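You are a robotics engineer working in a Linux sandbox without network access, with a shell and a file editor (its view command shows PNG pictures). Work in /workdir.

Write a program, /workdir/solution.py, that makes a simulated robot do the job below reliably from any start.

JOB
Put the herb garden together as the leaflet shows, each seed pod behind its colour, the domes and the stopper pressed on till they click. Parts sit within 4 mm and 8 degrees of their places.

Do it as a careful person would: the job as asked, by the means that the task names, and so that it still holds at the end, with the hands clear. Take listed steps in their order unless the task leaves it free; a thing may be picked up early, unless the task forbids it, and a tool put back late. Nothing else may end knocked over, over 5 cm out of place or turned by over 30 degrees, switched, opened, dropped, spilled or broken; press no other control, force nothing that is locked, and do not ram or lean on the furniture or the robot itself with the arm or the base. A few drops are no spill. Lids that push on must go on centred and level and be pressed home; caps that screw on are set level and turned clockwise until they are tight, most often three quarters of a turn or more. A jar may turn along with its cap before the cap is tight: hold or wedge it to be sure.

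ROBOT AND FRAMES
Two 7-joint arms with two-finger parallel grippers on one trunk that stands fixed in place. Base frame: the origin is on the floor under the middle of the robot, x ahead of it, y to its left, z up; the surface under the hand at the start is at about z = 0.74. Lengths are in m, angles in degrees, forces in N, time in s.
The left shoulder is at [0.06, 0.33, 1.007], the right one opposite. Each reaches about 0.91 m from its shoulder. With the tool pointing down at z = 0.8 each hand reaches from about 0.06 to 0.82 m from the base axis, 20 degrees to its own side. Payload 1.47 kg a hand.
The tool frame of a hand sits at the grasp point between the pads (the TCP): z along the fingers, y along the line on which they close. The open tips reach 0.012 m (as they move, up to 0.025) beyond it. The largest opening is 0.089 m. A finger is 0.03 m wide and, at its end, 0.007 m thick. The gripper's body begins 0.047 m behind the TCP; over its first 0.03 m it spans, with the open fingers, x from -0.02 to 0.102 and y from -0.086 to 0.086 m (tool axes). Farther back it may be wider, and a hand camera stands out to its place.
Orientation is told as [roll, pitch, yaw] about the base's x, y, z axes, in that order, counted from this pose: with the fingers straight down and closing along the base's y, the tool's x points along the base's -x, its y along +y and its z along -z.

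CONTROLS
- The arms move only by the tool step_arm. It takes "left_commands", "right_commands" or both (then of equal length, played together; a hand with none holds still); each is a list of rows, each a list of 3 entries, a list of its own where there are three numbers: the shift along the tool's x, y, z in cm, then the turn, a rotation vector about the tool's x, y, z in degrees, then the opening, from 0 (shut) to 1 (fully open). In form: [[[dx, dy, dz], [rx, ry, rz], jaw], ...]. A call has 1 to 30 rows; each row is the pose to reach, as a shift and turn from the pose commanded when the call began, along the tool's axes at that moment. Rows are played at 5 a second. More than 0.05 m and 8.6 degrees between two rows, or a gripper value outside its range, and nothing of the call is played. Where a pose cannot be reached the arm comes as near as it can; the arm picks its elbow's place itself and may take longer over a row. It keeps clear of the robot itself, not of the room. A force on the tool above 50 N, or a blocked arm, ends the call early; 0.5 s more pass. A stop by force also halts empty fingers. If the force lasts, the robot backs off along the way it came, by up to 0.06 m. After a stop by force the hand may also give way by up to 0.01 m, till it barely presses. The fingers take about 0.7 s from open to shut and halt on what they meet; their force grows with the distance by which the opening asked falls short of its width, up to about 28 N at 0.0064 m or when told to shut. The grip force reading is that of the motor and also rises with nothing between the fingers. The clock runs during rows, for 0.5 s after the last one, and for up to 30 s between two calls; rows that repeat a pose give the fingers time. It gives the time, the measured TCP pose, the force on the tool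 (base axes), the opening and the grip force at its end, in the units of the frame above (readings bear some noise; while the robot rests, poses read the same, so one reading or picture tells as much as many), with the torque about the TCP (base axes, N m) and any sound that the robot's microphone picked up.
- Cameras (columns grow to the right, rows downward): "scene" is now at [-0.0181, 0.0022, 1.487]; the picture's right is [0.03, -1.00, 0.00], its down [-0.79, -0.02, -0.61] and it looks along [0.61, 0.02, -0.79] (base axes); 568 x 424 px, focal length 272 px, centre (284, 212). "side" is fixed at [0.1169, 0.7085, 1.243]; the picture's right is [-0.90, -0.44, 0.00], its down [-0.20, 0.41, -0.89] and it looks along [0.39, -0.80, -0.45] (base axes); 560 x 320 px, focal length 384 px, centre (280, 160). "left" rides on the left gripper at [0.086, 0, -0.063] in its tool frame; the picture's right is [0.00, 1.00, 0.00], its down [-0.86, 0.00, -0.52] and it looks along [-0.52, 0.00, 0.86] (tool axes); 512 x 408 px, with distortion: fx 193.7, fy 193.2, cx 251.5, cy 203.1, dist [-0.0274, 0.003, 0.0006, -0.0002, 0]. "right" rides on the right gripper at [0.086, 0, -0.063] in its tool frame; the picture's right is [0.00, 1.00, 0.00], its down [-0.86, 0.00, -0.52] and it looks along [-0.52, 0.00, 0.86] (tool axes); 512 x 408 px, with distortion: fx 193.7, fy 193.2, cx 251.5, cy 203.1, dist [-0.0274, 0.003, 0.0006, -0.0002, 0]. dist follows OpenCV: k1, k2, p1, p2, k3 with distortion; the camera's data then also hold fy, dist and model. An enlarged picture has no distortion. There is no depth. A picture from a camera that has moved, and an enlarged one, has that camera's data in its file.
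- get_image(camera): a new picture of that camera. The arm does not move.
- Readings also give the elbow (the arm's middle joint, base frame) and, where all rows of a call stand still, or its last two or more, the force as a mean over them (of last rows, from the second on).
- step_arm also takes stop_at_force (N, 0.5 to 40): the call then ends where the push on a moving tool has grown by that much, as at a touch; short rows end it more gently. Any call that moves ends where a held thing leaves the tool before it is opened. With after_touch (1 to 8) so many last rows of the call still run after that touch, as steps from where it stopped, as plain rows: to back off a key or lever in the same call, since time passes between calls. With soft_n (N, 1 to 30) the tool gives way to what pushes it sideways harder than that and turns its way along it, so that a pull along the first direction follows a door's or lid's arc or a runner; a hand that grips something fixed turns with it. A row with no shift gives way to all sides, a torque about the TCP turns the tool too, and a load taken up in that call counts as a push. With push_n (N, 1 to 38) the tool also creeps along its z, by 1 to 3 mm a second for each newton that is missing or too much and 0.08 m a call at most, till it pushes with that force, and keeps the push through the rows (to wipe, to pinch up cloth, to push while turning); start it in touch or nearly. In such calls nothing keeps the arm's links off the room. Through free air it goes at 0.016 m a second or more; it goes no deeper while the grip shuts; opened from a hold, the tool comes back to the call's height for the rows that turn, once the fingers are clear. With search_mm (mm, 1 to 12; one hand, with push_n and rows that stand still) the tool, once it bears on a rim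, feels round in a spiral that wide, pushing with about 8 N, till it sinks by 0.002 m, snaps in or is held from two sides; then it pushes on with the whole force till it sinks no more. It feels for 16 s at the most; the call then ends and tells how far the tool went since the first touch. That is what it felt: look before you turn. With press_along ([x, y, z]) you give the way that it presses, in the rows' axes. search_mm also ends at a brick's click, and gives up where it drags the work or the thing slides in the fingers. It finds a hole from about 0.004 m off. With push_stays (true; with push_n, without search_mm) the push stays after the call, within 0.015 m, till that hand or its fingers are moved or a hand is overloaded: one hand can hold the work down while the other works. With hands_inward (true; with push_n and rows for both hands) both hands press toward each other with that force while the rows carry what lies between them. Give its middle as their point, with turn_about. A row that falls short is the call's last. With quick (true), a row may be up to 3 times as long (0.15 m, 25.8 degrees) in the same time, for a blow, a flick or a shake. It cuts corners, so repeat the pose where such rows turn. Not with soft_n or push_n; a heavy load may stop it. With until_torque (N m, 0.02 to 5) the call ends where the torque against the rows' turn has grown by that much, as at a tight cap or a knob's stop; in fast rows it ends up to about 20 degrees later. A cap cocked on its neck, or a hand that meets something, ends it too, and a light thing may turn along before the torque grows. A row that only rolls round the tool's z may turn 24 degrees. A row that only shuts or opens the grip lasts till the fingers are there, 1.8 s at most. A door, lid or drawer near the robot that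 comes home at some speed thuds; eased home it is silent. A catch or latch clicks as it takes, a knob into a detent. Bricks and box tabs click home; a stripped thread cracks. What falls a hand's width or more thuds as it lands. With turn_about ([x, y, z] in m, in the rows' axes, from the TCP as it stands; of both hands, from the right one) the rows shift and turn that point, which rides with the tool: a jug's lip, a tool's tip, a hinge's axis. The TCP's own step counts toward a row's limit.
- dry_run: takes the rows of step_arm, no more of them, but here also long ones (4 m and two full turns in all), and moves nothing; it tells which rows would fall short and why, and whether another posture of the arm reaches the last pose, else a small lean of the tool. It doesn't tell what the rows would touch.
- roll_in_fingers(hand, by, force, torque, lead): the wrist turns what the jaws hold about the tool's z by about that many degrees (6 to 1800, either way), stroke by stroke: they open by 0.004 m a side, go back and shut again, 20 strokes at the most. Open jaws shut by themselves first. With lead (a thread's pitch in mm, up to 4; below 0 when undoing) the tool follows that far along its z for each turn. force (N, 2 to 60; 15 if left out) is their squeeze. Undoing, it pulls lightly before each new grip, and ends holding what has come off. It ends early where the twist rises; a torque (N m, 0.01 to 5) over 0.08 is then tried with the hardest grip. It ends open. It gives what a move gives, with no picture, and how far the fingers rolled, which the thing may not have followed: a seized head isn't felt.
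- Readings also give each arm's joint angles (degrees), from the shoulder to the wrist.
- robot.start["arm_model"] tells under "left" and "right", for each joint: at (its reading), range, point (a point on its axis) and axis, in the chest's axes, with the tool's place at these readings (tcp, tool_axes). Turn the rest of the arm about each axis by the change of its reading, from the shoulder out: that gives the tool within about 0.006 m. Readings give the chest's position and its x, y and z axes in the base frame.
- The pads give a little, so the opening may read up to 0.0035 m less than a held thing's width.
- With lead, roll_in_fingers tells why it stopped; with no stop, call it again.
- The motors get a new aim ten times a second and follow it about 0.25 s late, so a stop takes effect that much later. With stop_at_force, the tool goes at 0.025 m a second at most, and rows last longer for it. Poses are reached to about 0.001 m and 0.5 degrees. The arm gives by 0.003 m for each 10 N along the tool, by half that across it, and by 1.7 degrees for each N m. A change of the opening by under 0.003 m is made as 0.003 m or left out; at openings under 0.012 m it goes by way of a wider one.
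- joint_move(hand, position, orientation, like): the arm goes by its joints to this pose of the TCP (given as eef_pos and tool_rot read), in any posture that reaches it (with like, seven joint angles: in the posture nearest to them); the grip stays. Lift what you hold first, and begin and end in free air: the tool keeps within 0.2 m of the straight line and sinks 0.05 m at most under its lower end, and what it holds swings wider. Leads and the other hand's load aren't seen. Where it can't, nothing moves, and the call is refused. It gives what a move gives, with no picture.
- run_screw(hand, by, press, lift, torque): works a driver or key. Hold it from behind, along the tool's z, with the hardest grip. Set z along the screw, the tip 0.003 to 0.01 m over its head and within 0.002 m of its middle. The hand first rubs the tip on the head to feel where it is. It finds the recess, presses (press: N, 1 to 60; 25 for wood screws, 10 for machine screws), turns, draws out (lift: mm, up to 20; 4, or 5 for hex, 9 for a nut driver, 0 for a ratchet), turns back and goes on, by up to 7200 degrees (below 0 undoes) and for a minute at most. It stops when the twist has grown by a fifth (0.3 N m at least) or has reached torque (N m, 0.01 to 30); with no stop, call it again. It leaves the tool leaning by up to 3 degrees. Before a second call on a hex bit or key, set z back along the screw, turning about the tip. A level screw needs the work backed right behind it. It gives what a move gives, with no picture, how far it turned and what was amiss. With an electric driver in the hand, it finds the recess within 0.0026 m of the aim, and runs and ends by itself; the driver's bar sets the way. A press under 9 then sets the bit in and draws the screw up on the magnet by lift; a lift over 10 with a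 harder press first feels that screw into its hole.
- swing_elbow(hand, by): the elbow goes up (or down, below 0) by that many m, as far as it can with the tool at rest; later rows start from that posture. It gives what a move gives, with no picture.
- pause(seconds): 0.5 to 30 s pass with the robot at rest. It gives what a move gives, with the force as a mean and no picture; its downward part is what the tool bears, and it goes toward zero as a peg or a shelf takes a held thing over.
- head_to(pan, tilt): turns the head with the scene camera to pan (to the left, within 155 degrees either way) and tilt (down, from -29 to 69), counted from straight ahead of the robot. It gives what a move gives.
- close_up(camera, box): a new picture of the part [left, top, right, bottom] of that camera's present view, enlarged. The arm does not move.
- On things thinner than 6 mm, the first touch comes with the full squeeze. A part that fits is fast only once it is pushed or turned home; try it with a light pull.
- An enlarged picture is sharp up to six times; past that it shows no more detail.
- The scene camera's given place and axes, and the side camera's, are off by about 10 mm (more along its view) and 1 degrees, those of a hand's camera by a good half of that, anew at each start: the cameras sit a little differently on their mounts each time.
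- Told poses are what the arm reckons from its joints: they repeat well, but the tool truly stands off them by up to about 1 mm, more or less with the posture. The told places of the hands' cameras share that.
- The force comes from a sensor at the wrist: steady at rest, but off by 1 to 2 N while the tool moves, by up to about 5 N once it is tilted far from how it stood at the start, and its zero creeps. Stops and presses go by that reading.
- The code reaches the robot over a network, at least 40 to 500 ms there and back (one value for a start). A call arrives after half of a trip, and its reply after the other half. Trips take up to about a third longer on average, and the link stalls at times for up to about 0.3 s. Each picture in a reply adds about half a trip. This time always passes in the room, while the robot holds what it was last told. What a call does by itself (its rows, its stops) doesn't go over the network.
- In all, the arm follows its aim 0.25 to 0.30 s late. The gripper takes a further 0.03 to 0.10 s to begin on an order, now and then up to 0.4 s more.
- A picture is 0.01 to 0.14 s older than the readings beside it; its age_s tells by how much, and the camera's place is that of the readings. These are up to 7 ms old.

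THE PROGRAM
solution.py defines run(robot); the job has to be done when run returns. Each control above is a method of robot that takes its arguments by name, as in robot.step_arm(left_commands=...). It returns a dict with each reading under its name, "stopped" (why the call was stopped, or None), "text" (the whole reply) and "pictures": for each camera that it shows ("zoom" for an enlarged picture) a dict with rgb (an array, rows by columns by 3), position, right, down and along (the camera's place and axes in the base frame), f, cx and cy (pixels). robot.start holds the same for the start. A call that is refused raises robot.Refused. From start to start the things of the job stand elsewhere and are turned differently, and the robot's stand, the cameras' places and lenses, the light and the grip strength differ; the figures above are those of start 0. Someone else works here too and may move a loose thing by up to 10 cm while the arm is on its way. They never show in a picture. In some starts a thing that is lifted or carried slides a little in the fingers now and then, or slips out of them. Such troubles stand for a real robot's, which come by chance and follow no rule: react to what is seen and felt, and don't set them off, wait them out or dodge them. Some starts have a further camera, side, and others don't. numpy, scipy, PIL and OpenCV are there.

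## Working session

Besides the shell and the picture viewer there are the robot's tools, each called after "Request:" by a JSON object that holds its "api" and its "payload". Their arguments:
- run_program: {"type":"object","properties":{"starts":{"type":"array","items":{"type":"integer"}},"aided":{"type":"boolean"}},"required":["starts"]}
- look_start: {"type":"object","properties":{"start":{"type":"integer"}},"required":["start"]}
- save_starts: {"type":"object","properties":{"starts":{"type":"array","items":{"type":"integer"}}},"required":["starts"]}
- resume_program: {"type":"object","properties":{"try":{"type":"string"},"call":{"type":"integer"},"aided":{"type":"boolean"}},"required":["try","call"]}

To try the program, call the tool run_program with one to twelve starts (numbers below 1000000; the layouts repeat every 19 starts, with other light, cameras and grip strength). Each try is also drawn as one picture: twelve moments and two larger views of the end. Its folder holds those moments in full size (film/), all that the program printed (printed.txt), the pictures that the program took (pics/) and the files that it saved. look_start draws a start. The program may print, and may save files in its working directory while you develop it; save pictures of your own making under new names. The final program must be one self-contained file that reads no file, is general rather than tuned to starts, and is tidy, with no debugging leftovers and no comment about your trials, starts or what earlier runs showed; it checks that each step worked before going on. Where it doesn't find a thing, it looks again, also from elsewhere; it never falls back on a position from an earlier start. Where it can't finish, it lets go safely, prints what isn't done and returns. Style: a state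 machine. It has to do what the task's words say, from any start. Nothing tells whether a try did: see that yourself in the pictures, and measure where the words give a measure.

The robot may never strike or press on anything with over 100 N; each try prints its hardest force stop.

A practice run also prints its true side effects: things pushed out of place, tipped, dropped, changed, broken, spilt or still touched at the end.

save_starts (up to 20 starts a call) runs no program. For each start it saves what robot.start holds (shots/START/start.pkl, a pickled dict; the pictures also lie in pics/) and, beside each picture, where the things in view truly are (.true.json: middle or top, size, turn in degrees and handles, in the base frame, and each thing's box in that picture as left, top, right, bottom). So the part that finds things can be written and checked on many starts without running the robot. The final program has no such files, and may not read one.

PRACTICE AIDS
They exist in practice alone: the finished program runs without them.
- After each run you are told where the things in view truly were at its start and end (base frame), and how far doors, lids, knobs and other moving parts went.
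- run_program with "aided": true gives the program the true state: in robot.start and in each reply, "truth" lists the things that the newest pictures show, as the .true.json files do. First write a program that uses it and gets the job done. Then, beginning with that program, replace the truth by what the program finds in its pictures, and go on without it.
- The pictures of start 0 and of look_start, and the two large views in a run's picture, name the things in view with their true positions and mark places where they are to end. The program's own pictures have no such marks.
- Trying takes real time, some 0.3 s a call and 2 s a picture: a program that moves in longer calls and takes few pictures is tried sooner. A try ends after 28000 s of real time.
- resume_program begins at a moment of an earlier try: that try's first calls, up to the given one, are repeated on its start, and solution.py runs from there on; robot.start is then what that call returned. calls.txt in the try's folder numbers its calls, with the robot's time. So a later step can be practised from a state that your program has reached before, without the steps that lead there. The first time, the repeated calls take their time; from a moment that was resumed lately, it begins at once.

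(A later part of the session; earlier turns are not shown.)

```bash
cd /workdir/dev; cat p1_geom.py kin.py p2_shape.py p2b_parts.py p2c_kinds.py
```

```text
import contextlib
import enum
import functools
import itertools
import math

import cv2
import numpy as np
from scipy import ndimage, optimize, spatial
from scipy.spatial.transform import Rotation

# ----------------------------------------------------------------------------------------------
# Geometry.  Poses are 4 x 4 matrices; lengths are in metres and angles in degrees.
# ----------------------------------------------------------------------------------------------

MM = 0.001
UP = np.array([0.0, 0.0, 1.0])


def pose(position=(0, 0, 0), axes=None):
    matrix = np.eye(4)
    matrix[:3, 3] = position
    if axes is not None:
        matrix[:3, :3] = axes
    return matrix


def turn(vector):
    """Rotation matrix of a rotation vector in degrees."""
    return Rotation.from_rotvec(np.asarray(vector, float), degrees=True).as_matrix()


def turn_vector(axes):
    return Rotation.from_matrix(axes).as_rotvec(degrees=True)


def flat_pose(x, y, z, yaw=0.0):
    return pose((x, y, z), turn((0, 0, yaw)))


def about(point, vector):
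    """The motion that turns round a point by a rotation vector."""
    return pose(point, turn(vector)) @ pose(-point)


def inverse(matrix):
    axes = matrix[:3, :3].T
    return pose(-axes @ matrix[:3, 3], axes)


def shifted(matrix, offset):
    return pose(matrix[:3, 3] + offset, matrix[:3, :3])


def raised(matrix, height):
    return shifted(matrix, height * UP)


def apply(matrix, points):
    return np.asarray(points) @ matrix[:3, :3].T + matrix[:3, 3]


def spread_out(points, poses):
    """Points of a frame as they stand for each of many poses of it."""
    return points @ poses[:, :3, :3].transpose(0, 2, 1) + poses[:, None, :3, 3]


def length(vectors):
    return np.linalg.norm(vectors, axis=-1)


def unit(vectors):
    return vectors / (length(vectors)[..., None] + 1e-12)


def wrap(angle):
    return (angle + 180.0) % 360.0 - 180.0


def bearing(vector):
    return math.degrees(math.atan2(vector[1], vector[0]))


def angle_between(a, b):
    return math.degrees(math.acos(np.clip(unit(a) @ unit(b), -1, 1)))


def disc(radius):
    return cv2.getStructuringElement(cv2.MORPH_ELLIPSE, (2 * radius + 1,) * 2)


def tool_axes(heading, lean=0.0):
    """Tool pointing down with its camera toward `heading`, the fingers swung that way by `lean`."""
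    return turn((0, 0, heading)) @ turn((0, -lean, 0)) @ np.diag([1.0, -1.0, -1.0])


class Kinematics:
    """Forward and inverse kinematics of one arm, for many poses at once."""

    STRAIGHT_ELBOW = 23.0
    STIFFNESS = np.array([0, 0, 0.02, 0, 0.005, 0, 0.05])
    EASY = np.array([0, 0, 0, 0, 0, 0, 145])

    def __init__(self, model, chest):
        self.zero = np.array(model["at"])
        self.low, self.high = np.array(model["range"]).T
        self.points = apply(chest, model["point"])
        self.axes = unit(np.array(model["axis"]) @ chest[:3, :3].T)
        tool = Rotation.from_matrix(np.array(model["tool_axes"]).T).as_matrix()
        self.tool = chest @ pose(model["tcp"], tool)
        self.shoulder = self.points[0]

    def forward(self, joints):
        """Tool poses, and the points and axes of the joints, for rows of joint angles."""
        count = len(joints)
        axes, shift = np.tile(np.eye(3), (count, 1, 1)), np.zeros((count, 3))
        points, directions = [], []
        for point, axis, angles in zip(self.points, self.axes, (joints - self.zero).T):
            points.append(axes @ point + shift)
            directions.append(axes @ axis)
            axes = axes @ turn(angles[:, None] * axis)
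            shift = points[-1] - axes @ point
        tools = np.tile(np.eye(4), (count, 1, 1))
        tools[:, :3, :3], tools[:, :3, 3] = axes, shift
        return tools @ self.tool, np.stack(points, 1), np.stack(directions, 1)

    def inverse(self, targets, seed=None):
        """Joint angles for tool poses, and how much room (up to 1) each leaves the arm.

        The posture is the nearest to `seed`, or else has the elbow up unless the wrist needs its help.
        """
        targets = np.asarray(targets)
        spin = self.axes[0, 2]
        wrist = targets[:, :3, 3] - 0.25 * targets[:, :3, 2] - self.shoulder
        swing = np.degrees(np.arctan2(wrist[:, 1], wrist[:, 0]))
        heading = np.degrees(np.arctan2(targets[:, 0, 1], -targets[:, 1, 1]))
        joints = np.tile([0.0, 15.0, 0.0, 95.0, 0.0, 70.0, 0.0], (len(targets), 1))
        joints[:, 0], joints[:, 6] = spin * swing, spin * wrap(swing - heading)
        if seed is not None:
            joints[:] = seed
        for round_ in range(36):
            tools, points, directions = self.forward(joints)
            twist = turn_vector(targets[:, :3, :3] @ tools[:, :3, :3].transpose(0, 2, 1))
            error = np.hstack([targets[:, :3, 3] - tools[:, :3, 3], 0.3 * np.radians(twist)])
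            lever = np.cross(directions, tools[:, None, :3, 3] - points)
            jacobian = np.concatenate([lever, 0.3 * directions], 2)
            strain = np.radians(joints - np.clip(joints, -self.EASY, self.EASY))
            pull = self.STIFFNESS * 0.8 ** round_ * (strain != 0) * (seed is None)
            normal = jacobian @ jacobian.transpose(0, 2, 1) + (pull[:, None] + 1e-4) * np.eye(7)
            drive = jacobian @ error[..., None] - (pull * strain)[..., None]
            step = np.degrees(np.linalg.solve(normal, drive)[..., 0])
            joints += step / np.maximum(1, np.abs(step).max(1, keepdims=True) / 20)
            joints[:, 3] = np.maximum(joints[:, 3], self.STRAIGHT_ELBOW + 5)
        room = np.minimum.reduce([
            (np.minimum(joints - self.low, self.high - joints).min(1) - 6) / 30,
            (joints[:, 3] - self.STRAIGHT_ELBOW - 18) / 35,
            (110 - np.abs(joints[:, 4])) / 70])
        return joints, np.where(length(error) < 0.002, np.minimum(room, 1.0), -1.0)
# ----------------------------------------------------------------------------------------------
# Shapes and views
# ----------------------------------------------------------------------------------------------


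class Solid:
    """A profile of (offset, height) points swept round a rectangle; all sizes in millimetres.

    With no rectangle the solid is a turned body.  `marks` tells which of the profile's corners
    show as an edge wherever they are in sight; the others show only as part of the outline.
    """

    def __init__(self, profile, half=(0, 0), at=(0, 0), marks=None, closed=False):
        offset, height = np.array(profile, float).T
        steps = 10 if half == (0, 0) else 4 if offset.max() > 3 else 1
        ring, outward = [], []
        for quarter, sign in enumerate([(1, 1), (-1, 1), (-1, -1), (1, -1)]):
            for angle in (quarter + np.arange(steps + (half != (0, 0))) / steps) * math.pi / 2:
                ring.append(np.multiply(sign, half) + at)
                outward.append((math.cos(angle), math.sin(angle)))
        plan = np.array(ring) + offset[:, None, None] * np.array(outward)
        self.grid = MM * np.dstack([plan, np.repeat(height[:, None], len(ring), 1)])
        self.marks = range(len(profile)) if marks is None else marks
        self.closed = closed


class Shape:
    """The faces and edges of a set of solids, and of lines printed on or cut into them.

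    A `clear` shape is seen through; up to the height `dark_foot` it does not have its main colour.
    """

    def __init__(self, solids, lines=(), clear=False, dark_foot=0):
        self.clear, self.dark_foot = clear, dark_foot * MM
        triangles, edges = [], []
        for solid in solids:
            grid = solid.grid
            if solid.closed:
                rings = np.concatenate([grid, grid[:1]])
            else:
                ends = grid[[0, -1]].mean(1, keepdims=True).repeat(grid.shape[1], 1)
                rings = np.concatenate([ends[:1], grid, ends[1:]])
            a, d = rings[:-1], rings[1:]
            b, c = np.roll(a, -1, 1), np.roll(d, -1, 1)
            normal = unit(np.cross(c - a, d - b))
            triangles += [np.stack(corners, 2).reshape(-1, 3, 3) for corners in ((a, b, c), (a, c, d))]
            for index, ring in enumerate(grid):
                below = index - 1 if solid.closed else index
                marked = np.full((len(ring), 1), index in solid.marks)
                edges.append(np.hstack([ring, np.roll(ring, -1, 0), normal[below], normal[below + 1], marked]))
            sides = slice(None) if solid.closed else slice(1, -1)
            upright = [a[sides], d[sides], normal[sides], np.roll(normal[sides], 1, 1)]
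            edges.append(np.dstack(upright + [np.zeros(a[sides].shape[:2])]).reshape(-1, 13))
        for line in lines:
            up = np.tile(UP, (len(line), 1))
            edges.append(np.hstack([line, np.roll(line, -1, 0), up, up, np.ones((len(line), 1))]))
        self.triangles = np.concatenate(triangles)
        first, second = (self.triangles[:, k] - self.triangles[:, 0] for k in (1, 2))
        self.triangles = self.triangles[length(np.cross(first, second)) > 1e-10]
        self.edges = np.concatenate(edges)
        self.corners = np.unique(self.triangles.reshape(-1, 3).round(5), axis=0)
        self.middle = (self.corners.min(0) + self.corners.max(0)) / 2
        self.radius = length(self.corners - self.middle).max()

    def outline(self, eye, spacing):
        """Points and tangents along the edges that face an eye, in the shape's own frame."""
        start, end, one, other = (self.edges[:, k:k + 3] for k in (0, 3, 6, 9))
        facing = [((eye - start) * normal).sum(1) > 0 for normal in (one, other)]
        marked = (self.edges[:, 12] > 0) & (facing[0] | facing[1] | self.clear)
        shown = marked | (facing[0] != facing[1])
        start, span = start[shown], (end - start)[shown]
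        total = np.concatenate([[0], np.cumsum(length(span))])
        at = np.arange(spacing / 2, total[-1], spacing)
        index = np.searchsorted(total, at) - 1
        tangents = unit(span[index])
        return start[index] + tangents * (at - total[index])[:, None], tangents


def hidden(points, triangles, slack=0.7 * MM):
    """Which points lie behind any of the triangles, all given in a camera's frame."""
    a, b, c = triangles[:, 0], triangles[:, 1], triangles[:, 2]
    normal = np.cross(b - a, c - a)
    front = (normal * a).sum(1) < 0
    a, b, c, normal = a[front], b[front], c[front], normal[front]
    inside = np.ones((len(points), len(a)), bool)
    for first, second in ((a, b), (b, c), (c, a)):
        inside &= points @ np.cross(first, second).T < 0
    share = (normal * a).sum(1) / np.minimum(points @ normal.T, -1e-18)
    return (inside & ((1 - share) * length(points)[:, None] > slack)).any(1)


def circle(x, y, z, radius):
    angles = np.linspace(0, 2 * math.pi, 40, endpoint=False)
    return MM * np.stack([x + radius * np.cos(angles), y + radius * np.sin(angles), z + 0 * angles], 1)


def rectangle(x, y, z, half_x, half_y):
    return MM * np.array([(x + a * half_x, y + b * half_y, z) for a, b in ((1, 1), (-1, 1), (-1, -1), (1, -1))])


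def block(x, y, z, size_x, size_y, size_z, bevel=0.6, marks=(1,)):
    """A box standing at height z, with slightly rounded upright edges."""
    return Solid([(bevel, z), (bevel, z + size_z)], (size_x / 2 - bevel, size_y / 2 - bevel), (x, y), marks)


# ----------------------------------------------------------------------------------------------
# The kit and the gripper (millimetres).  A part's origin is the middle of its foot as it stands
# in the finished garden, with x along the tank and y toward the tank's socket.
# ----------------------------------------------------------------------------------------------

FULL_OPENING = 0.0889


def tip_reach(opening):
    """How far the finger tips stand beyond the TCP; the fingers swing on links as they close."""
    aside = 0.0355 - (FULL_OPENING - opening) / 2
    return 0.0129 - 0.042 + math.sqrt(0.055 ** 2 - aside ** 2)


def finger_boxes(opening):
    """The two fingers as boxes (x, y, z, sizes) in the tool's frame."""
    tip, half = tip_reach(opening) / MM, opening / MM / 2
    pieces = [(0, 37, 0, 7, 30), (20, 40, 0, 12, 22), (36, 52, 0, 22, 28), (48, 90, 3, 41, 34)]
    return [(0, side * (half + (inner + outer) / 2), tip - top, wide, outer - inner, top - low)
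            for side in (1, -1) for low, top, inner, outer, wide in pieces]


@functools.lru_cache(maxsize=64)
def finger_shape(opening):
    """The fingers as they hide things from the hand's camera, a little oversize."""
    return Shape([block(x, y, z - 1, a + 2, b + 1.5, c + 2) for x, y, z, a, b, c in finger_boxes(opening)])


def rounded_block(x, y, size_x, size_y, size_z, bevel=1.5, corner=1.5, z=0):
    edge = [(corner - bevel, 0), (corner - 0.3 * bevel, 0.3 * bevel), (corner, bevel)]
    profile = [(r, z + h) for r, h in edge] + [(r, z + size_z - h) for r, h in edge[::-1]]
    return Solid(profile, (size_x / 2 - corner, size_y / 2 - corner), (x, y), ())


RING, SOCKET, FILLER = (-37.5, 22.5), (0, 73), (112, 31)
HOLES = [(-75, -10), (0, -10), (75, -10)]
LABELS = [(x, -46) for x, _ in HOLES]
HERBS = ("basil", "chive", "thyme")
DECK_TOP = 13

TANK = Shape(
    [Solid([(11, 0), (12, 1), (12, 68.8), (11.6, 69.6), (10.8, 70), (9.9, 69.6), (9.5, 68.8), (9.5, 3)],
           (123, 47), marks=()),
     Solid([(20, 3), (20, 15), (17.6, 15), (17.6, 3)], at=RING, marks=(1, 2), closed=True),
     rounded_block(*SOCKET, 36.5, 28, 70, 2, 2)],
    [rectangle(*SOCKET, 70, 12.3, 8.3)])
DECK = Shape(
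    [Solid([(8.5, 0), (8.5, 9)], (123, 47), marks=()),
     Solid([(11.7, 9), (11.7, DECK_TOP)], (123, 47.2), marks=()),
     rounded_block(0, 35, 70, 12, 19.5, z=DECK_TOP - 1.5)],
    [circle(*hole, DECK_TOP, 17.55) for hole in HOLES] + [circle(*FILLER, DECK_TOP, 9.3)]
    + [rectangle(*label, DECK_TOP, 27.1, 8.8) for label in LABELS])
FILTER = Shape([Solid([(15.1, 0), (16.1, 2), (16.1, 50.5), (14.6, 52)], marks=(2, 3))])
BASKET = Shape([Solid([(14.2, 0), (17.2, 33), (22.5, 33), (22.5, 36), (19.2, 36), (19.2, 44), (16.2, 44),
                       (16.2, 33), (12, 2)], marks=(3, 4, 5, 6))])
POD = Shape([Solid([(11.3, 0), (14.1, 22), (14.1, 55.5), (13.6, 56)], marks=(1, 3))], [circle(0, 0, 56, 5)],
            dark_foot=22)
DOME = Shape([Solid([(20.4, 0), (22.2, 0), (21.5, 30.1), (15, 32.3), (7.5, 33.6), (0.5, 34)], marks=(0, 1, 2))],
             [circle(0, 0, 29, 19.75)], clear=True)
STOPPER = Shape([Solid([(8.5, 0), (9, 8), (12.5, 8), (12.5, 20.1), (11, 21.6)], marks=(2, 3, 4))])
POST = Shape([block(0, 0, 0.8, 23.4, 16, 188.4, 0.8, (0, 1))])     # its edges are rounded
LAMP = Shape([rounded_block(0, 0, 36, 27, 34, 1.4, 1.4), rounded_block(0, -32, 27.7, 42, 12.4, 1.2, z=0.55),
              rounded_block(0, -77.5, 200.5, 53.8, 14, 3.5, 6.1, z=0.65)])


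TABLE = 0.74
TRAY_FLOOR = TABLE + 4 * MM
LOOSE_HEIGHT = 0.075


def lattice(low, high, spacing):
    """Points all over the faces of a box."""
    lines = [np.linspace(a, b, 2 + int((b - a) / spacing)) for a, b in zip(low, high)]
    points = np.stack(np.meshgrid(*lines), -1).reshape(-1, 3)
    return points[((points == low) | (points == high)).any(1)]


class Rest:
    """One way for a shape to rest on a level surface, with points on it and points just beside it."""

    def __init__(self, shape, tilt, turns):
        corners = shape.corners @ turn(tilt).T
        low, high = corners.min(0), corners.max(0)
        self.pose = pose(-np.append((low + high)[:2] / 2, low[2]), turn(tilt))
        self.height, self.radius = high[2] - low[2], length((high - low)[:2]) / 2
        self.turns = turns
        random = np.random.default_rng(0)
        triangles = apply(self.pose, shape.triangles)
        area = length(np.cross(triangles[:, 1] - triangles[:, 0], triangles[:, 2] - triangles[:, 0]))
        area *= shape.triangles[..., 2].min(1) >= shape.dark_foot
        chosen = triangles[random.choice(len(area), 48, p=area / area.sum())]
        self.inside = (chosen * random.dirichlet((1, 1, 1), 48)[..., None]).sum(1)
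        plan = np.zeros((400, 400), np.uint8)
        for triangle in triangles:
            cv2.fillConvexPoly(plan, (triangle[:, :2] / MM + 200).round().astype(np.int32), 1)
        gap = ndimage.distance_transform_edt(plan == 0)
        ring = cv2.findContours(np.uint8(gap < 4 + 40 * self.radius), cv2.RETR_EXTERNAL, cv2.CHAIN_APPROX_NONE)[0][0]
        ring = MM * (ring[np.linspace(0, len(ring), 24, endpoint=False).astype(int), 0] - 200)
        self.beside = np.array([np.insert(ring, 2, z, 1) for z in (0, self.height)])


class Grip:
    """A way to hold a part: the point `pad` mm along the edge of the finger tips lies at `point` of the part."""

    def __init__(self, width, axes, pad, point, cost=0.0, spare=16):
        self.width, self.opening, self.cost = width * MM, (width + spare) * MM, cost
        self.tool = pose(np.multiply(point, MM) - axes @ (pad * MM, 0, tip_reach(self.width)), axes)


def top_grips(width, lowest, steepest, heading=0, at=(0, 0), cost=0.0):
    """Grips from above, upright or leaning, in which the fingers reach down to `lowest` on the part."""
    return [Grip(width, tool_axes(heading, lean), -8 * np.sign(lean),
                 (*at, lowest + 7 * math.sin(math.radians(abs(lean)))), cost + (lean / 32) ** 2)
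            for lean in range(-steepest, steepest + 1, 10)]


def turning_grips(shape, width, reach, from_top=False):
    """Grips down to `reach` from one end of a round part, that serve while it lies or stands on that end."""
    radius, grips = shape.corners[:, 0].max() / MM - 3.5, []
    for lean in (-90, -70, -50, -35, -30, -25, 0, 55, 60, 65, 90):
        corner = (np.sign(lean) * radius, 0, reach + min(24, radius * math.tan(math.radians(abs(lean)))))
        grips.append(Grip(width, tool_axes(0, lean), 15 * np.sign(lean), corner, spare=14))
        if from_top:
            grips[-1].tool = about(shape.middle, (0, 180, 0)) @ grips[-1].tool
    return grips


class Kind:
    """A kind of part.

    `colour` and `tolerance` are tints (see `tint`) counted from the table's wood, `tilts` are the
    rotation vectors that lead to the ways it may rest, the likeliest first, and `likes` are the
    motions that leave it looking the same.  `turners` holds, for each rest after the first, the
    grips that turn it from there to the rest before.  `slips` are the ways it may move in the fingers
    (spreads, see `Fit`), each under the factor by which it must fit a picture better than a mere slide.
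    """

    def __init__(self, name, shape, colour, tolerance, grips=(), tilts=((0, 0, 0),), likes=(np.eye(4),), turners=()):
        self.name, self.shape, self.grips, self.likes, self.turners = name, shape, grips, np.array(likes), turners
        self.round = likes is SPINS
        self.ranged = shape is not POST             # whether one picture tells how far away it is
        self.stretch = 4 if shape is POST else 1    # how much less sure its place is along its length
        self.slips = {1.0: (3, 0.7, 3, 0.2, 0.2, 0.3), 1.1: (3, 0.7, 3, 0.4, 3, 0.4)}
        if not self.ranged:
            self.slips = {1.0: (0, 0.7, 3, 0.2, 0, 0.3), 1.5: (0, 1.5, 4, 4, 6, 2)}
        elif not self.round:
            self.slips[1.3] = (3, 1.5, 4, 6, 6, 3)
        self.colour, self.tolerance = np.array(colour), np.array(tolerance)
        self.rests = [Rest(shape, tilt, not self.round or tilt[1] % 180 != 0) for tilt in tilts]
        self.box = lattice(shape.corners.min(0), shape.corners.max(0), 12 * MM)


def round_kind(name, shape, grips, foot, head, colour, tolerance=(0.3, 0.3, 1.0), lying=90):
    """A kind of turned part; `foot` and `head` give the width and reach of its turning grips at either end."""
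    turners = [turning_grips(shape, *foot), turning_grips(shape, *head, from_top=True)]
    return Kind(name, shape, colour, tolerance, grips, [(0, 0, 0), (0, lying, 0), (0, 180, 0)], SPINS, turners)


SPINS = [flat_pose(0, 0, 0, yaw) for yaw in range(0, 360, 15)]
POST_LIKES = [about(POST.middle, vector) for vector in 180 * np.eye(4, 3)]
WHITE = (-0.22, 0.34, 0.3), (0.13, 0.13, 0.8)
POD_GRIPS = top_grips(28, 42, 30), (28, 26), (28, 15)
BASKET_GRIPS = top_grips(44.3, 22, 20) + top_grips(38, 37.2, 20, cost=2.0), (44.3, 26), (44.3, 5)
LAMP_GRIPS = top_grips(27, 14.8, 20, 0) + top_grips(27, 14.8, 20, 180) + top_grips(36, 7, 30, 90, cost=0.3)
POST_GRIPS = [Grip(width, tool_axes(heading, lean), -15, (*corner, 128), abs(lean + 45) / 50, 8)
              for width, heading, corner in ((24, 90, (0, -3.5)), (16, 0, (-7.5, 0))) for lean in range(-60, -20, 5)]
KINDS = {kind.name: kind for kind in [
    Kind("tank", TANK, *WHITE),
    Kind("deck", DECK, (-0.27, 0.27, 0.3), (0.1, 0.1, 0.6),
         top_grips(12.5, 16, 30, 0, (0, 35)) + top_grips(12.5, 16, 30, 180, (0, 35))),
    Kind("lamp", LAMP, *WHITE, LAMP_GRIPS),
    Kind("post", POST, (-0.22, 0.34, -0.1), (0.13, 0.13, 1.2), POST_GRIPS, [(90, 0, 0), (0, 90, 0)], POST_LIKES),
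    round_kind("filter", FILTER, top_grips(32, 34, 30), (32, 16), (32, 16), (-0.72, 0.83, -0.7)),
    round_kind("basket", BASKET, *BASKET_GRIPS, (-0.1, 0.3, -2.0), (0.3, 0.3, 0.8), 76),
    round_kind("basil", POD, *POD_GRIPS, (-0.75, -0.3, -0.8)),
    round_kind("chive", POD, *POD_GRIPS, (0.2, 1.0, -0.7)),
    round_kind("thyme", POD, *POD_GRIPS, (0.5, -0.35, -0.7), (0.2, 0.3, 1.2)),
    round_kind("stopper", STOPPER, top_grips(25, 10.3, 30), (25, 13.5), (17.5, 14.5), (-0.68, 0.82, -0.45)),
    round_kind("dome", DOME, top_grips(44, 12, 30), (44, 9), (44, 12), (-0.11, 0.25, -0.3), (0.13, 0.13, 0.5))]}


class Thing:
    """A part of the kit: where it was found, and where it was last seen.  A stray lies on or against others."""

    def __init__(self, kind, place, stray=False):
        self.kind, self.shape, self.origin, self.pose, self.stray = kind, kind.shape, place, place, stray

    @property
    def middle(self):
        return apply(self.pose, self.shape.middle)

    @property
    def frame(self):
        """A level frame in its middle, with x along its axis if it lies."""
        return flat_pose(*self.middle, bearing(self.pose[:3, 2]))

    @property
    def rest(self):
        """Which of its kind's ways to rest it is nearest to."""
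        ups = (self.pose @ self.kind.likes)[:, 2, :3]
        return int(np.argmax([(ups @ rest.pose[2, :3]).max() for rest in self.kind.rests]))

    @property
    def twin(self):
        """The pose that is most easily mistaken for its own: on its other side, end for end or upside down."""
        turns = self.kind.rests[self.rest].turns
        vector = (0, 0, 90) if self.shape is POST else 180 * self.pose[2, :3] if turns else (0, 180, 0)
        twin = self.pose @ about(self.shape.middle * UP, vector)
        own, other = (apply(place, self.shape.corners)[:, 2].min() for place in (self.pose, twin))
        return raised(twin, own - other)

    @property
    def top(self):
        return apply(self.pose, self.shape.corners)[:, 2].max()


class Seat:
    """A part's place (mm, in the tank's frame) and how it goes in.

    The part meets the earlier part `host` when it is `depth` above its place, and should sink by
    itself till it is less than `free` above it.  From `slack` above it, it slides home when let go,
    or else is pushed home with `force`, and may click.  In its place it tilts by `slant` at most.
    """

    def __init__(self, name, kind, place, host, depth, free, slack, force=0, clicks=False, slant=5):
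        self.name, self.kind, self.pose, self.host = name, KINDS[kind], pose(np.multiply(place, MM)), host
        self.depth, self.free, self.slack = depth * MM, free * MM, slack * MM
        self.force, self.clicks, self.slant = force, clicks, slant


def leaflet(herbs):
    """The leaflet's steps, for a deck whose labels show the herbs in this order."""
    holes = list(zip(herbs, HOLES))
    return [
        Seat("filter", "filter", (*RING, 7), "tank", 8, 10, 10, force=18),
        Seat("deck", "deck", (0, 0, 61.8), "tank", 8, -2, 4, slant=0.8),
        *[Seat(f"{herb} basket", "basket", (*hole, 42), "deck", 33, 15, 20) for herb, hole in holes],
        *[Seat(f"{herb} pod", herb, (*hole, 46), f"{herb} basket", 40, 3.5, 20) for herb, hole in holes],
        *[Seat(f"{herb} dome", "dome", (*hole, 77.5), f"{herb} basket", 8.5, 4.5, 4.5, force=21, clicks=True)
          for herb, hole in holes],
        Seat("stopper", "stopper", (*FILLER, 66), "deck", 8.8, 4.5, 4.5, force=21, clicks=True),
        Seat("post", "post", (*SOCKET, 30), "tank", 40, 3.5, 30),
        Seat("lamp", "lamp", (*SOCKET, 193), "post", 27, 1, 3)]
```

```bash
cd /workdir/dev; cat p3_vision.py p3b_find.py
```

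```text
# ----------------------------------------------------------------------------------------------
# Fitting shapes to pictures
# ----------------------------------------------------------------------------------------------


def camera_pose(picture):
    axes = np.array([picture["right"], picture["down"], picture["along"]]).T
    return pose(picture["position"], Rotation.from_matrix(axes).as_matrix())


class View:
    """An enlarged picture of a hand's camera, with the hand as it stood."""

    DIRECTIONS = 8

    def __init__(self, picture, hand):
        self.told = camera_pose(picture)
        self.focal, self.centre = picture["f"], np.array([picture["cx"], picture["cy"]])
        self.hand, self.tool, self.opening = hand, hand.pose, hand.opening
        self.image = cv2.GaussianBlur(picture["rgb"].astype(np.float32), (0, 0), 1.0)
        self.size = np.array(self.image.shape[1::-1])
        self.noise = max(0.3, float(np.percentile(length(self.slope(0)), 35)))
        self.edge_maps = {}

    @property
    def camera(self):
        return self.told @ self.hand.mount

    def pixels(self, points):
        """Where points given in the camera's frame show in the picture."""
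        return self.centre + self.focal * points[..., :2] / np.maximum(points[..., 2:], 0.01)

    def project(self, points):
        return self.pixels(apply(inverse(self.camera), points))

    def contains(self, pixels, margin=4):
        return ((pixels >= margin) & (pixels < self.size - 1 - margin)).all(-1)

    def cast(self, pixels, height):
        """Where the rays through pixels meet the level plane at a height."""
        rays = np.insert((np.asarray(pixels) - self.centre) / self.focal, 2, 1.0, axis=-1) @ self.camera[:3, :3].T
        return self.camera[:3, 3] + rays * ((height - self.camera[2, 3]) / np.minimum(rays[..., 2:], -0.05))

    def scale(self, point):
        """Pixels to the metre at a point."""
        return self.focal / max(0.05, apply(inverse(self.camera), point)[2])

    def slope(self, angle):
        """How fast the colours change along a direction (radians) in the picture."""
        kernel = np.outer((1, 2, 1), (-1, 0, 1)) / 8
        return cv2.filter2D(self.image, -1, math.cos(angle) * kernel + math.sin(angle) * kernel.T)

    def edge_map(self, radius):
        """For each direction, how clear (0 to 255) an edge across it lies within so many pixels."""
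        if radius not in self.edge_maps:
            if radius == 0:
                across = [length(self.slope(k * math.pi / self.DIRECTIONS)) for k in range(self.DIRECTIONS)]
                maps = []
                for k, layer in enumerate(across):
                    clean = np.maximum(layer - across[k - self.DIRECTIONS // 2] - self.noise, 0)
                    ridge = layer / (cv2.dilate(layer, np.ones((3, 3))) + 1e-6)
                    maps.append(255 * clean / (clean + 3 * self.noise) * ridge ** 4)
            else:
                maps = [cv2.GaussianBlur(cv2.dilate(layer, disc(radius)), (0, 0), 0.6 * radius)
                        for layer in self.edge_map(0)]
            self.edge_maps[radius] = np.array(maps, np.uint8)
        return self.edge_maps[radius]

    def edge_points(self, shape, placed, others=(), count=300):
        """A placed shape's edge points that are in sight, with their pixels and the edges' normals."""
        to_camera = inverse(self.camera)
        local = to_camera @ placed
        eye = inverse(local)[:3, 3]
        points, tangents = shape.outline(eye, 5 / self.scale(apply(placed, shape.middle)))
        seen = apply(local, points)
        index = np.flatnonzero(self.contains(self.pixels(seen)) & (seen[:, 2] > 0.03))
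        index = index[np.unique(np.linspace(0, len(index) - 1, min(len(index), 2 * count)).astype(int))]
        screens = [(shape, placed), (finger_shape(self.opening), self.tool)]
        for other, place in screens + [(thing.shape, thing.pose) for thing in others]:
            if not other.clear and len(index):
                index = index[~hidden(seen[index], apply(to_camera @ place, other.triangles))]
        index = index[::max(1, round(len(index) / count))]
        pixels = self.pixels(seen[index])
        along = unit(self.pixels(apply(local, points[index] + 1e-4 * tangents[index])) - pixels)
        return points[index], pixels, along[:, ::-1] * (-1, 1)

    def nearest_edges(self, pixels, normals, reach):
        """The picture's edges within reach along the normals: their pixels and how clear they are."""
        steps = np.arange(-reach - 1.5, reach + 1.6, 0.5)
        profile = 0
        for aside in (-2, 0, 2):
            spots = (pixels + aside * normals[:, ::-1] * (-1, 1))[:, None] + steps[:, None] * normals[:, None]
            profile += cv2.remap(self.image, spots.astype(np.float32), None, cv2.INTER_LINEAR,
                                 borderMode=cv2.BORDER_REPLICATE) / 3
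        slope = length(profile[:, 4:] - profile[:, :-4]) / 2
        before, here, after = slope[:, :-2], slope[:, 1:-1], slope[:, 2:]
        strength = np.maximum(here - self.noise, 0)
        strength = strength / (strength + 2 * self.noise) * ((here >= before) & (here > after))
        offset = steps[3:-3] + 0.25 * (before - after) / np.minimum(before - 2 * here + after, -1e-6)
        best = np.arange(len(pixels)), (strength * np.exp(-(steps[3:-3] / reach) ** 2)).argmax(1)
        return pixels + np.clip(offset[best], -reach, reach)[:, None] * normals, strength[best]


def nudge(frame, changes):
    """Motions of the base frame for changes (mm and degrees, last axis) counted in `frame`."""
    motion = np.tile(np.eye(4), changes.shape[:-1] + (1, 1))
    motion[..., :3, :3], motion[..., :3, 3] = turn(changes[..., 3:]), MM * changes[..., :3]
    return frame @ motion @ inverse(frame)


class Fit:
    """A shape fitted to views, starting from a guess.

    `spread` holds the guess's likely errors along and about the axes of `frame` (mm, degrees;
    0 where it is known).  `others` are things that may stand in the way.
    """

    def __init__(self, views, shape, guess, spread, frame=None, others=()):
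        self.views, self.shape, self.guess, self.others = views, shape, guess, others
        self.spread = np.array(spread, float)
        self.frame = guess if frame is None else frame
        self.change = np.zeros(6)
        self.quality, self.count, self.matches = 0.0, 0, []
        self.search()
        for reach in (0.7 * MM, 0.45 * MM, 0.45 * MM):
            self.refine(reach)

    @property
    def pose(self):
        return nudge(self.frame, self.change) @ self.guess

    def pixels(self, view, points, changes):
        local = inverse(view.camera) @ nudge(self.frame, changes) @ self.guess
        return view.pixels(points @ np.swapaxes(local[..., :3, :3], -1, -2) + local[..., None, :3, 3])

    def search(self):
        """Tries many poses on the edge maps, then ever closer round the best ones."""
        random = np.random.default_rng(0)
        lever = np.array([1.0] * 3 + [math.radians(self.shape.radius / MM) * 0.7] * 3)
        widest = (self.spread * lever).max()
        grain = max(0.4, widest / 5)
        changes = random.normal(size=(int(np.clip(1500 * widest, 1500, 6000)), 6)) * self.spread
        changes[0] = 0
        while True:
            score, total = np.zeros(len(changes)), 0
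            for view in self.views:
                points, _, normals = view.edge_points(self.shape, self.pose, self.others, 120)
                radius = grain * MM * view.scale(apply(self.pose, self.shape.middle))
                maps = view.edge_map(2 ** int(np.clip(round(math.log2(radius) - 0.5), 0, 4)))
                direction = np.arctan2(normals[:, 1], normals[:, 0]) * view.DIRECTIONS / math.pi
                direction = direction.round().astype(int) % view.DIRECTIONS
                for part in np.array_split(np.arange(len(changes)), len(changes) // 750):
                    spots = np.clip(self.pixels(view, points, changes[part]) + 0.5, 0, view.size - 1).astype(int)
                    score[part] += maps[direction, spots[..., 1], spots[..., 0]].sum(1) / 255
                total += len(points)
            score = score / max(total, 1) - 0.004 * ((changes / (self.spread + 1e-9)) ** 2).sum(1)
            best = changes[np.argsort(-score)[:40]]
            self.change = best[0]
            if grain < 0.2:
                return
            steps = random.normal(size=(40, 40, 6)) * np.minimum(0.8 * grain / lever, 0.5 * self.spread)
            steps[0] = 0
            changes = (best + steps).reshape(-1, 6)
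            grain *= 0.55

    def refine(self, reach):
        """Pairs the shape's edges with the nearest in the pictures and solves for the pose."""
        self.matches = []
        for view in self.views:
            points, pixels, normals = view.edge_points(self.shape, self.pose, self.others)
            if len(points):
                span = max(1.5, reach * view.scale(apply(self.pose, self.shape.middle)))
                self.matches.append((view, points, normals, span, *view.nearest_edges(pixels, normals, span)))
        if not self.matches:
            return
        clearness = np.concatenate([match[-1] for match in self.matches])
        for _ in range(4):
            trials = self.change + 0.01 * np.vstack([np.zeros(6), np.diag(self.spread)])
            gaps = np.hstack([((self.pixels(view, points, trials) - found) * normals).sum(-1) / span
                              for view, points, normals, span, found, _ in self.matches])
            slopes = (gaps[1:] - gaps[0]) / 0.01
            weighted = slopes * clearness / (1 + (gaps[0] / 0.35) ** 2) * 1.5
            prior = self.change / (self.spread + 1e-9)
            self.change = self.change - self.spread * np.linalg.solve(
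                weighted @ slopes.T + np.eye(6), weighted @ gaps[0] + prior)
        self.count = len(clearness)
        self.quality = float((clearness * np.exp(-(gaps[0] / 0.7) ** 2)).mean())


def likeliest(expected, *others, doubt=1.25):
    """The expected fit, unless another is better by a factor."""
    return max([expected, *others], key=lambda fit: fit.quality * (doubt if fit is expected else 1))


# ----------------------------------------------------------------------------------------------
# Finding things
# ----------------------------------------------------------------------------------------------


WOOD = (0, 0, -0.2), (0.12, 0.12, 1.0)
TRAY = (0.04, 0.14, -0.7), (0.12, 0.14, 1.2)


def tint(image):
    """Log ratios of red and of blue to green, and log brightness; light only adds to these."""
    red, green, blue = np.moveaxis(np.log(image + 4), -1, 0)
    return np.stack([red - green, blue - green, (red + green + blue) / 3], -1)


def wood_tint(views):
    """The tint of the table top, which is most of what is warm and bright in views of the table."""
    tints = np.concatenate([tint(view.image[::4, ::4]).reshape(-1, 3) for view in views])
    warm = tints[tints[:, 1] < -0.15]
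    return np.median(warm[warm[:, 2] > np.median(warm[:, 2])], 0)


def likeness(view, colour, tolerance):
    """How well each pixel of a view matches a colour, from 0 to 1."""
    off = (tint(view.image) - view.hand.wood - colour) / tolerance
    return 1 / (1 + (0.7 * (off ** 2).sum(-1)) ** 2)


def covered(view, things, margin):
    """The pixels of a view that things or the hand's own fingers cover."""
    mask = np.zeros(view.size[::-1], np.uint8)
    for shape, place in [(finger_shape(view.opening), view.tool)] + [(t.shape, t.pose) for t in things]:
        for triangle in view.project(apply(place, shape.triangles)).round().astype(np.int32):
            cv2.fillConvexPoly(mask, triangle, 1)
    return cv2.dilate(mask, np.ones((2 * margin + 1,) * 2)) > 0


def sample(view, layer, points):
    """The values of a picture's layer where points show; NaN outside the picture."""
    pixels = view.project(points)
    column, row = np.moveaxis(np.clip(pixels.round(), 0, view.size - 1).astype(int), -1, 0)
    return np.where(view.contains(pixels, 0)[..., None], layer[row, column], np.nan)


def best_sample(views, layers, points):
    """The highest value that any view's layer has where points show; NaN where none shows them."""
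    return np.fmax.reduce([sample(view, layer[..., None], points)[..., 0] for view, layer in zip(views, layers)])


def bareness(view):
    """How well each pixel matches the table's wood or the trays."""
    return np.maximum(likeness(view, *WOOD), likeness(view, *TRAY))


def patch_score(views, layers, rest, spots):
    """How well views show a thing's colour on it and bare ground beside it, for rows of (x, y, z, yaw)."""
    cos, sin = np.cos(np.radians(spots[:, 3:])), np.sin(np.radians(spots[:, 3:]))
    x, y, z = np.concatenate([rest.inside, *rest.beside]).T
    points = np.stack([cos * x - sin * y, sin * x + cos * y, z + 0 * cos], -1) + spots[:, None, :3]
    total, weight = 0, 0
    for view, layer in zip(views, layers):
        inside, low, high = np.split(sample(view, layer, points), [len(rest.inside), -len(rest.beside[1])], 1)
        seen = np.isfinite(inside[..., 0]).mean(1)
        beside = np.nan_to_num(np.fmax(low[..., 1], high[..., 1]), nan=0.6).mean(1)
        total, weight = total + np.nan_to_num(inside[..., 0]).mean(1) * beside * seen ** 2, weight + seen ** 3
    return total / np.maximum(weight, 1)


def proposals(views, layers, rest, floor, count):
    """The likeliest distinct places of a thing that rests in a given way, with their scores."""
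    random = np.random.default_rng(0)
    step = np.array([1, 1, 0, 0]) * (2 * MM + rest.radius / 12) + [0, 0, 0, 8 * rest.turns]
    seeds = np.concatenate([view.cast(np.argwhere(layer[..., 0] > 0.3)[:, ::-1], floor + rest.height / 2)
                            for view, layer in zip(views, layers)])
    seeds = np.unique((seeds[:, :2] / step[0] / 2).round(), axis=0) * step[0] * 2
    yaws = np.arange(0, 360, 12) if rest.turns else [0]
    spots = np.array([(x, y, floor, yaw) for x, y in seeds for yaw in yaws]).reshape(-1, 4)
    scores = np.concatenate([patch_score(views, layers, rest, part) for part in np.array_split(spots, 20)])
    found = []
    while len(found) < 5 * count and len(spots) and scores.max() > 0.15:
        best = first = spots[scores.argmax()]
        for shrink in (1, 1, 0.7, 0.5, 0.3, 0.2):
            trials = np.vstack([best, best + shrink * step * random.normal(size=(200, 4))])
            trial_scores = patch_score(views, layers, rest, trials)
            best = trials[trial_scores.argmax()]
        found.append((trial_scores.max(), flat_pose(*best) @ rest.pose))
        for spot in (first, best):
            near = length(spots[:, :2] - spot[:2]) < 0.015 + 0.6 * rest.radius
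            scores[near & (np.abs(wrap(spots[:, 3] - spot[3])) < 60)] = 0
    return sorted(found, key=lambda entry: -entry[0])[:count]


def colour_layers(views, kind, known):
    """For each view: where it shows the kind's colour, and where bare ground, leaving out known things."""
    layers = []
    for view in views:
        colour = likeness(view, kind.colour, kind.tolerance)
        layers.append(np.dstack([colour, np.clip(bareness(view) - colour, 0, 1)]))
        layers[-1][covered(view, known, 2)] = np.nan
    return layers


def showing(views, point, margin=20):
    return [view for view in views if view.contains(view.project(point), margin)]


def detect(views, kind, known, count, floor=TRAY_FLOOR, unsure=1.5, least=0.14):
    """Up to `count` things of a kind, besides the known things, that rest within about `unsure` mm of a height."""
    layers = colour_layers(views, kind, known)
    rated = []
    for rank, rest in enumerate(kind.rests):
        for score, guess in proposals(views, layers, rest, floor, count + 3):
            if score > 0.25:
                slack, frame = 3 + 30 * rest.radius, Thing(kind, guess).frame
                spread = (kind.stretch * slack, slack, unsure * kind.ranged, 0, 0, 3 * rest.turns)
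                fit = Fit(showing(views, frame[:3, 3], 0), kind.shape, guess, spread, frame, known)
                if score * fit.quality > least:
                    rated.append((score ** 2 * fit.quality * (0.7 if rank else 1), Thing(kind, fit.pose)))
    found = []
    for _, thing in sorted(rated, key=lambda entry: -entry[0]):
        if all(length(thing.middle - other.middle) > 0.03 for other in found):
            found.append(thing)
    return found[:count]


class Blob:
    """The space near a point that views show in a kind's colour, leaving out known things of that colour."""

    CELL = 4 * MM

    def __init__(self, views, kind, near, known):
        self.kind, self.corner = kind, np.append(near[:2] - 0.18, TABLE)
        self.grid = self.corner + self.CELL * np.stack(np.indices((90, 90, 40)), -1)
        alike = [thing for thing in known if length((thing.kind.colour - kind.colour) / kind.tolerance) < 0.8]
        layers = [likeness(view, kind.colour, kind.tolerance) for view in views]
        shown = np.array([sample(view, np.where(covered(view, alike, 2), np.nan, layer)[..., None], self.grid)[..., 0]
                          for view, layer in zip(views, layers)])
        self.density = (np.nansum(shown, 0) / np.maximum(np.isfinite(shown).sum(0) + 0.3, 2.5)) ** 2

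    def fill(self, poses, beside=False):
        """The mean density on the kind's shape, or just beside it, for each of many poses."""
        rest = self.kind.rests[0]
        points = apply(inverse(rest.pose), np.vstack(rest.beside) if beside else rest.inside)
        cells = (spread_out(points, poses) - self.corner) / self.CELL
        return ndimage.map_coordinates(self.density, np.moveaxis(cells, -1, 0), order=1).mean(1)

    def guesses(self, count):
        """Poses in many attitudes in which the kind's shape fills the densest places well."""
        shape, turns, random = self.kind.shape, not self.kind.round, np.random.default_rng(0)
        attitudes = [turn((0, 0, 137.5 * index)) @ turn((0, math.degrees(math.acos(z)), 0)) @ turn((0, 0, spin))
                     for index, z in enumerate(np.linspace(1, -1, 30)) for spin in range(0, 360, 45 if turns else 360)]
        spread = np.repeat((min(40, shape.radius / MM), 60 * turns), 3)
        blur, rated = ndimage.gaussian_filter(self.density, shape.radius / self.CELL / 3, mode="constant"), []
        for _ in range(3):
            peak = self.grid[np.unravel_index(blur.argmax(), blur.shape)]
            blur[length(self.grid - peak) < 1.3 * shape.radius] = 0
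            poses = np.array([pose(peak, axes) @ pose(-shape.middle) for axes in attitudes])
            for step in (0.3, 0.3, 0.2, 0.2, 0.1, 0.1, 0.05):
                changes = np.vstack([np.zeros(6), step * spread * random.normal(size=(39, 6))])
                trials = (poses[:, None] @ nudge(pose(shape.middle), changes)).reshape(-1, 4, 4)
                scores = (self.fill(trials) - 0.7 * self.fill(trials, beside=True)).reshape(len(poses), -1)
                poses = trials[len(changes) * np.arange(len(poses)) + scores.argmax(1)]
            rated += zip(scores.max(1), poses)
        rated.sort(key=lambda entry: -entry[0])
        return [place for score, place in rated[:count] if score > max(0.05, 0.4 * rated[0][0])]


def find_stray(views, lost, known):
    """The things (one at most) that are like a lost one and lie at or near its last place, in whatever pose."""
    kind, shape, fits = lost.kind, lost.shape, []
    blob = Blob(views, kind, lost.middle, known)
    guesses = [lost.pose, *blob.guesses(45)]
    for spread in ((4, 4, 4, 10, 10, 5), (2, 2, 2, 6, 6, 2)):
        frames = [guess @ pose(shape.middle) for guess in guesses]
        fits = [Fit(showing(views, frame[:3, 3], 0), shape, guess, spread, frame, known)
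                for guess, frame in zip(guesses, frames)]
        fits.sort(key=lambda fit: -fit.quality * math.sqrt(blob.fill(fit.pose[None])[0]))
        guesses = [fit.pose for fit in fits[:5]]
    return [Thing(kind, fit.pose, stray=True) for fit in fits[:1] if fit.quality > 0.33]


def still_there(views, thing, others):
    """Whether the views that show a thing's place show the thing."""
    seeing, kind = showing(views, thing.middle), thing.kind
    if not seeing:
        return True
    skin = apply(thing.pose @ inverse(kind.rests[0].pose), kind.rests[0].inside)
    colour = [sample(view, likeness(view, kind.colour, kind.tolerance)[..., None], skin) for view in seeing]
    fit = Fit(seeing, thing.shape, thing.pose, (1.5, 1.5, 1, 0, 0, 0.7), pose(thing.middle), others)
    return np.nanmean(colour) > 0.35 and fit.quality > 0.25


def read_labels(views, deck):
    """The herbs whose colours the deck's labels show, hole by hole."""
    labels = MM * np.array([lattice((x - 22, y - 5, DECK_TOP), (x + 22, y + 5, DECK_TOP), 3) for x, y in LABELS])
    tints = np.hstack([sample(view, tint(view.image) - view.hand.wood, apply(deck.pose, labels)) for view in views])
    hues = unit(np.array([KINDS[herb].colour - deck.kind.colour for herb in HERBS])[:, :2])
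    strengths = np.nanpercentile((tints - deck.kind.colour)[..., :2] @ hues.T, 75, axis=1)
    herbs = [HERBS[row.argmax()] for row in strengths if row.max() > 0.12]
    if len(set(herbs)) < len(HERBS):
        raise Setback("the deck's labels can't be read")
    return herbs


def solve_mount(fits):
    """How a camera truly sits on its mount, from fits of one level thing seen from several sides.

    Returns the mount's correction, the thing's pose and the typical gap (mm) between shape and pictures.
    """
    place = fits[0].guess

    def gaps(values):
        mount, placed = nudge(np.eye(4), values[:6]), nudge(place, values[6:]) @ place
        rows = [values / (15, 15, 15, 2, 2, 2, 30, 30, 0.01, 0.02, 0.02, 5)]
        for view, points, normals, _, found, clearness in (match for fit in fits for match in fit.matches):
            pixels = view.pixels(apply(inverse(view.told @ mount) @ placed, points))
            rows.append(((pixels - found) * normals).sum(1) * clearness / view.scale(place[:3, 3]) / MM)
        return np.concatenate(rows)

    best = optimize.least_squares(gaps, np.zeros(12), loss="soft_l1")
    return nudge(np.eye(4), best.x[:6]), nudge(place, best.x[6:]) @ place, float(np.sqrt(np.mean(best.fun ** 2)))
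```

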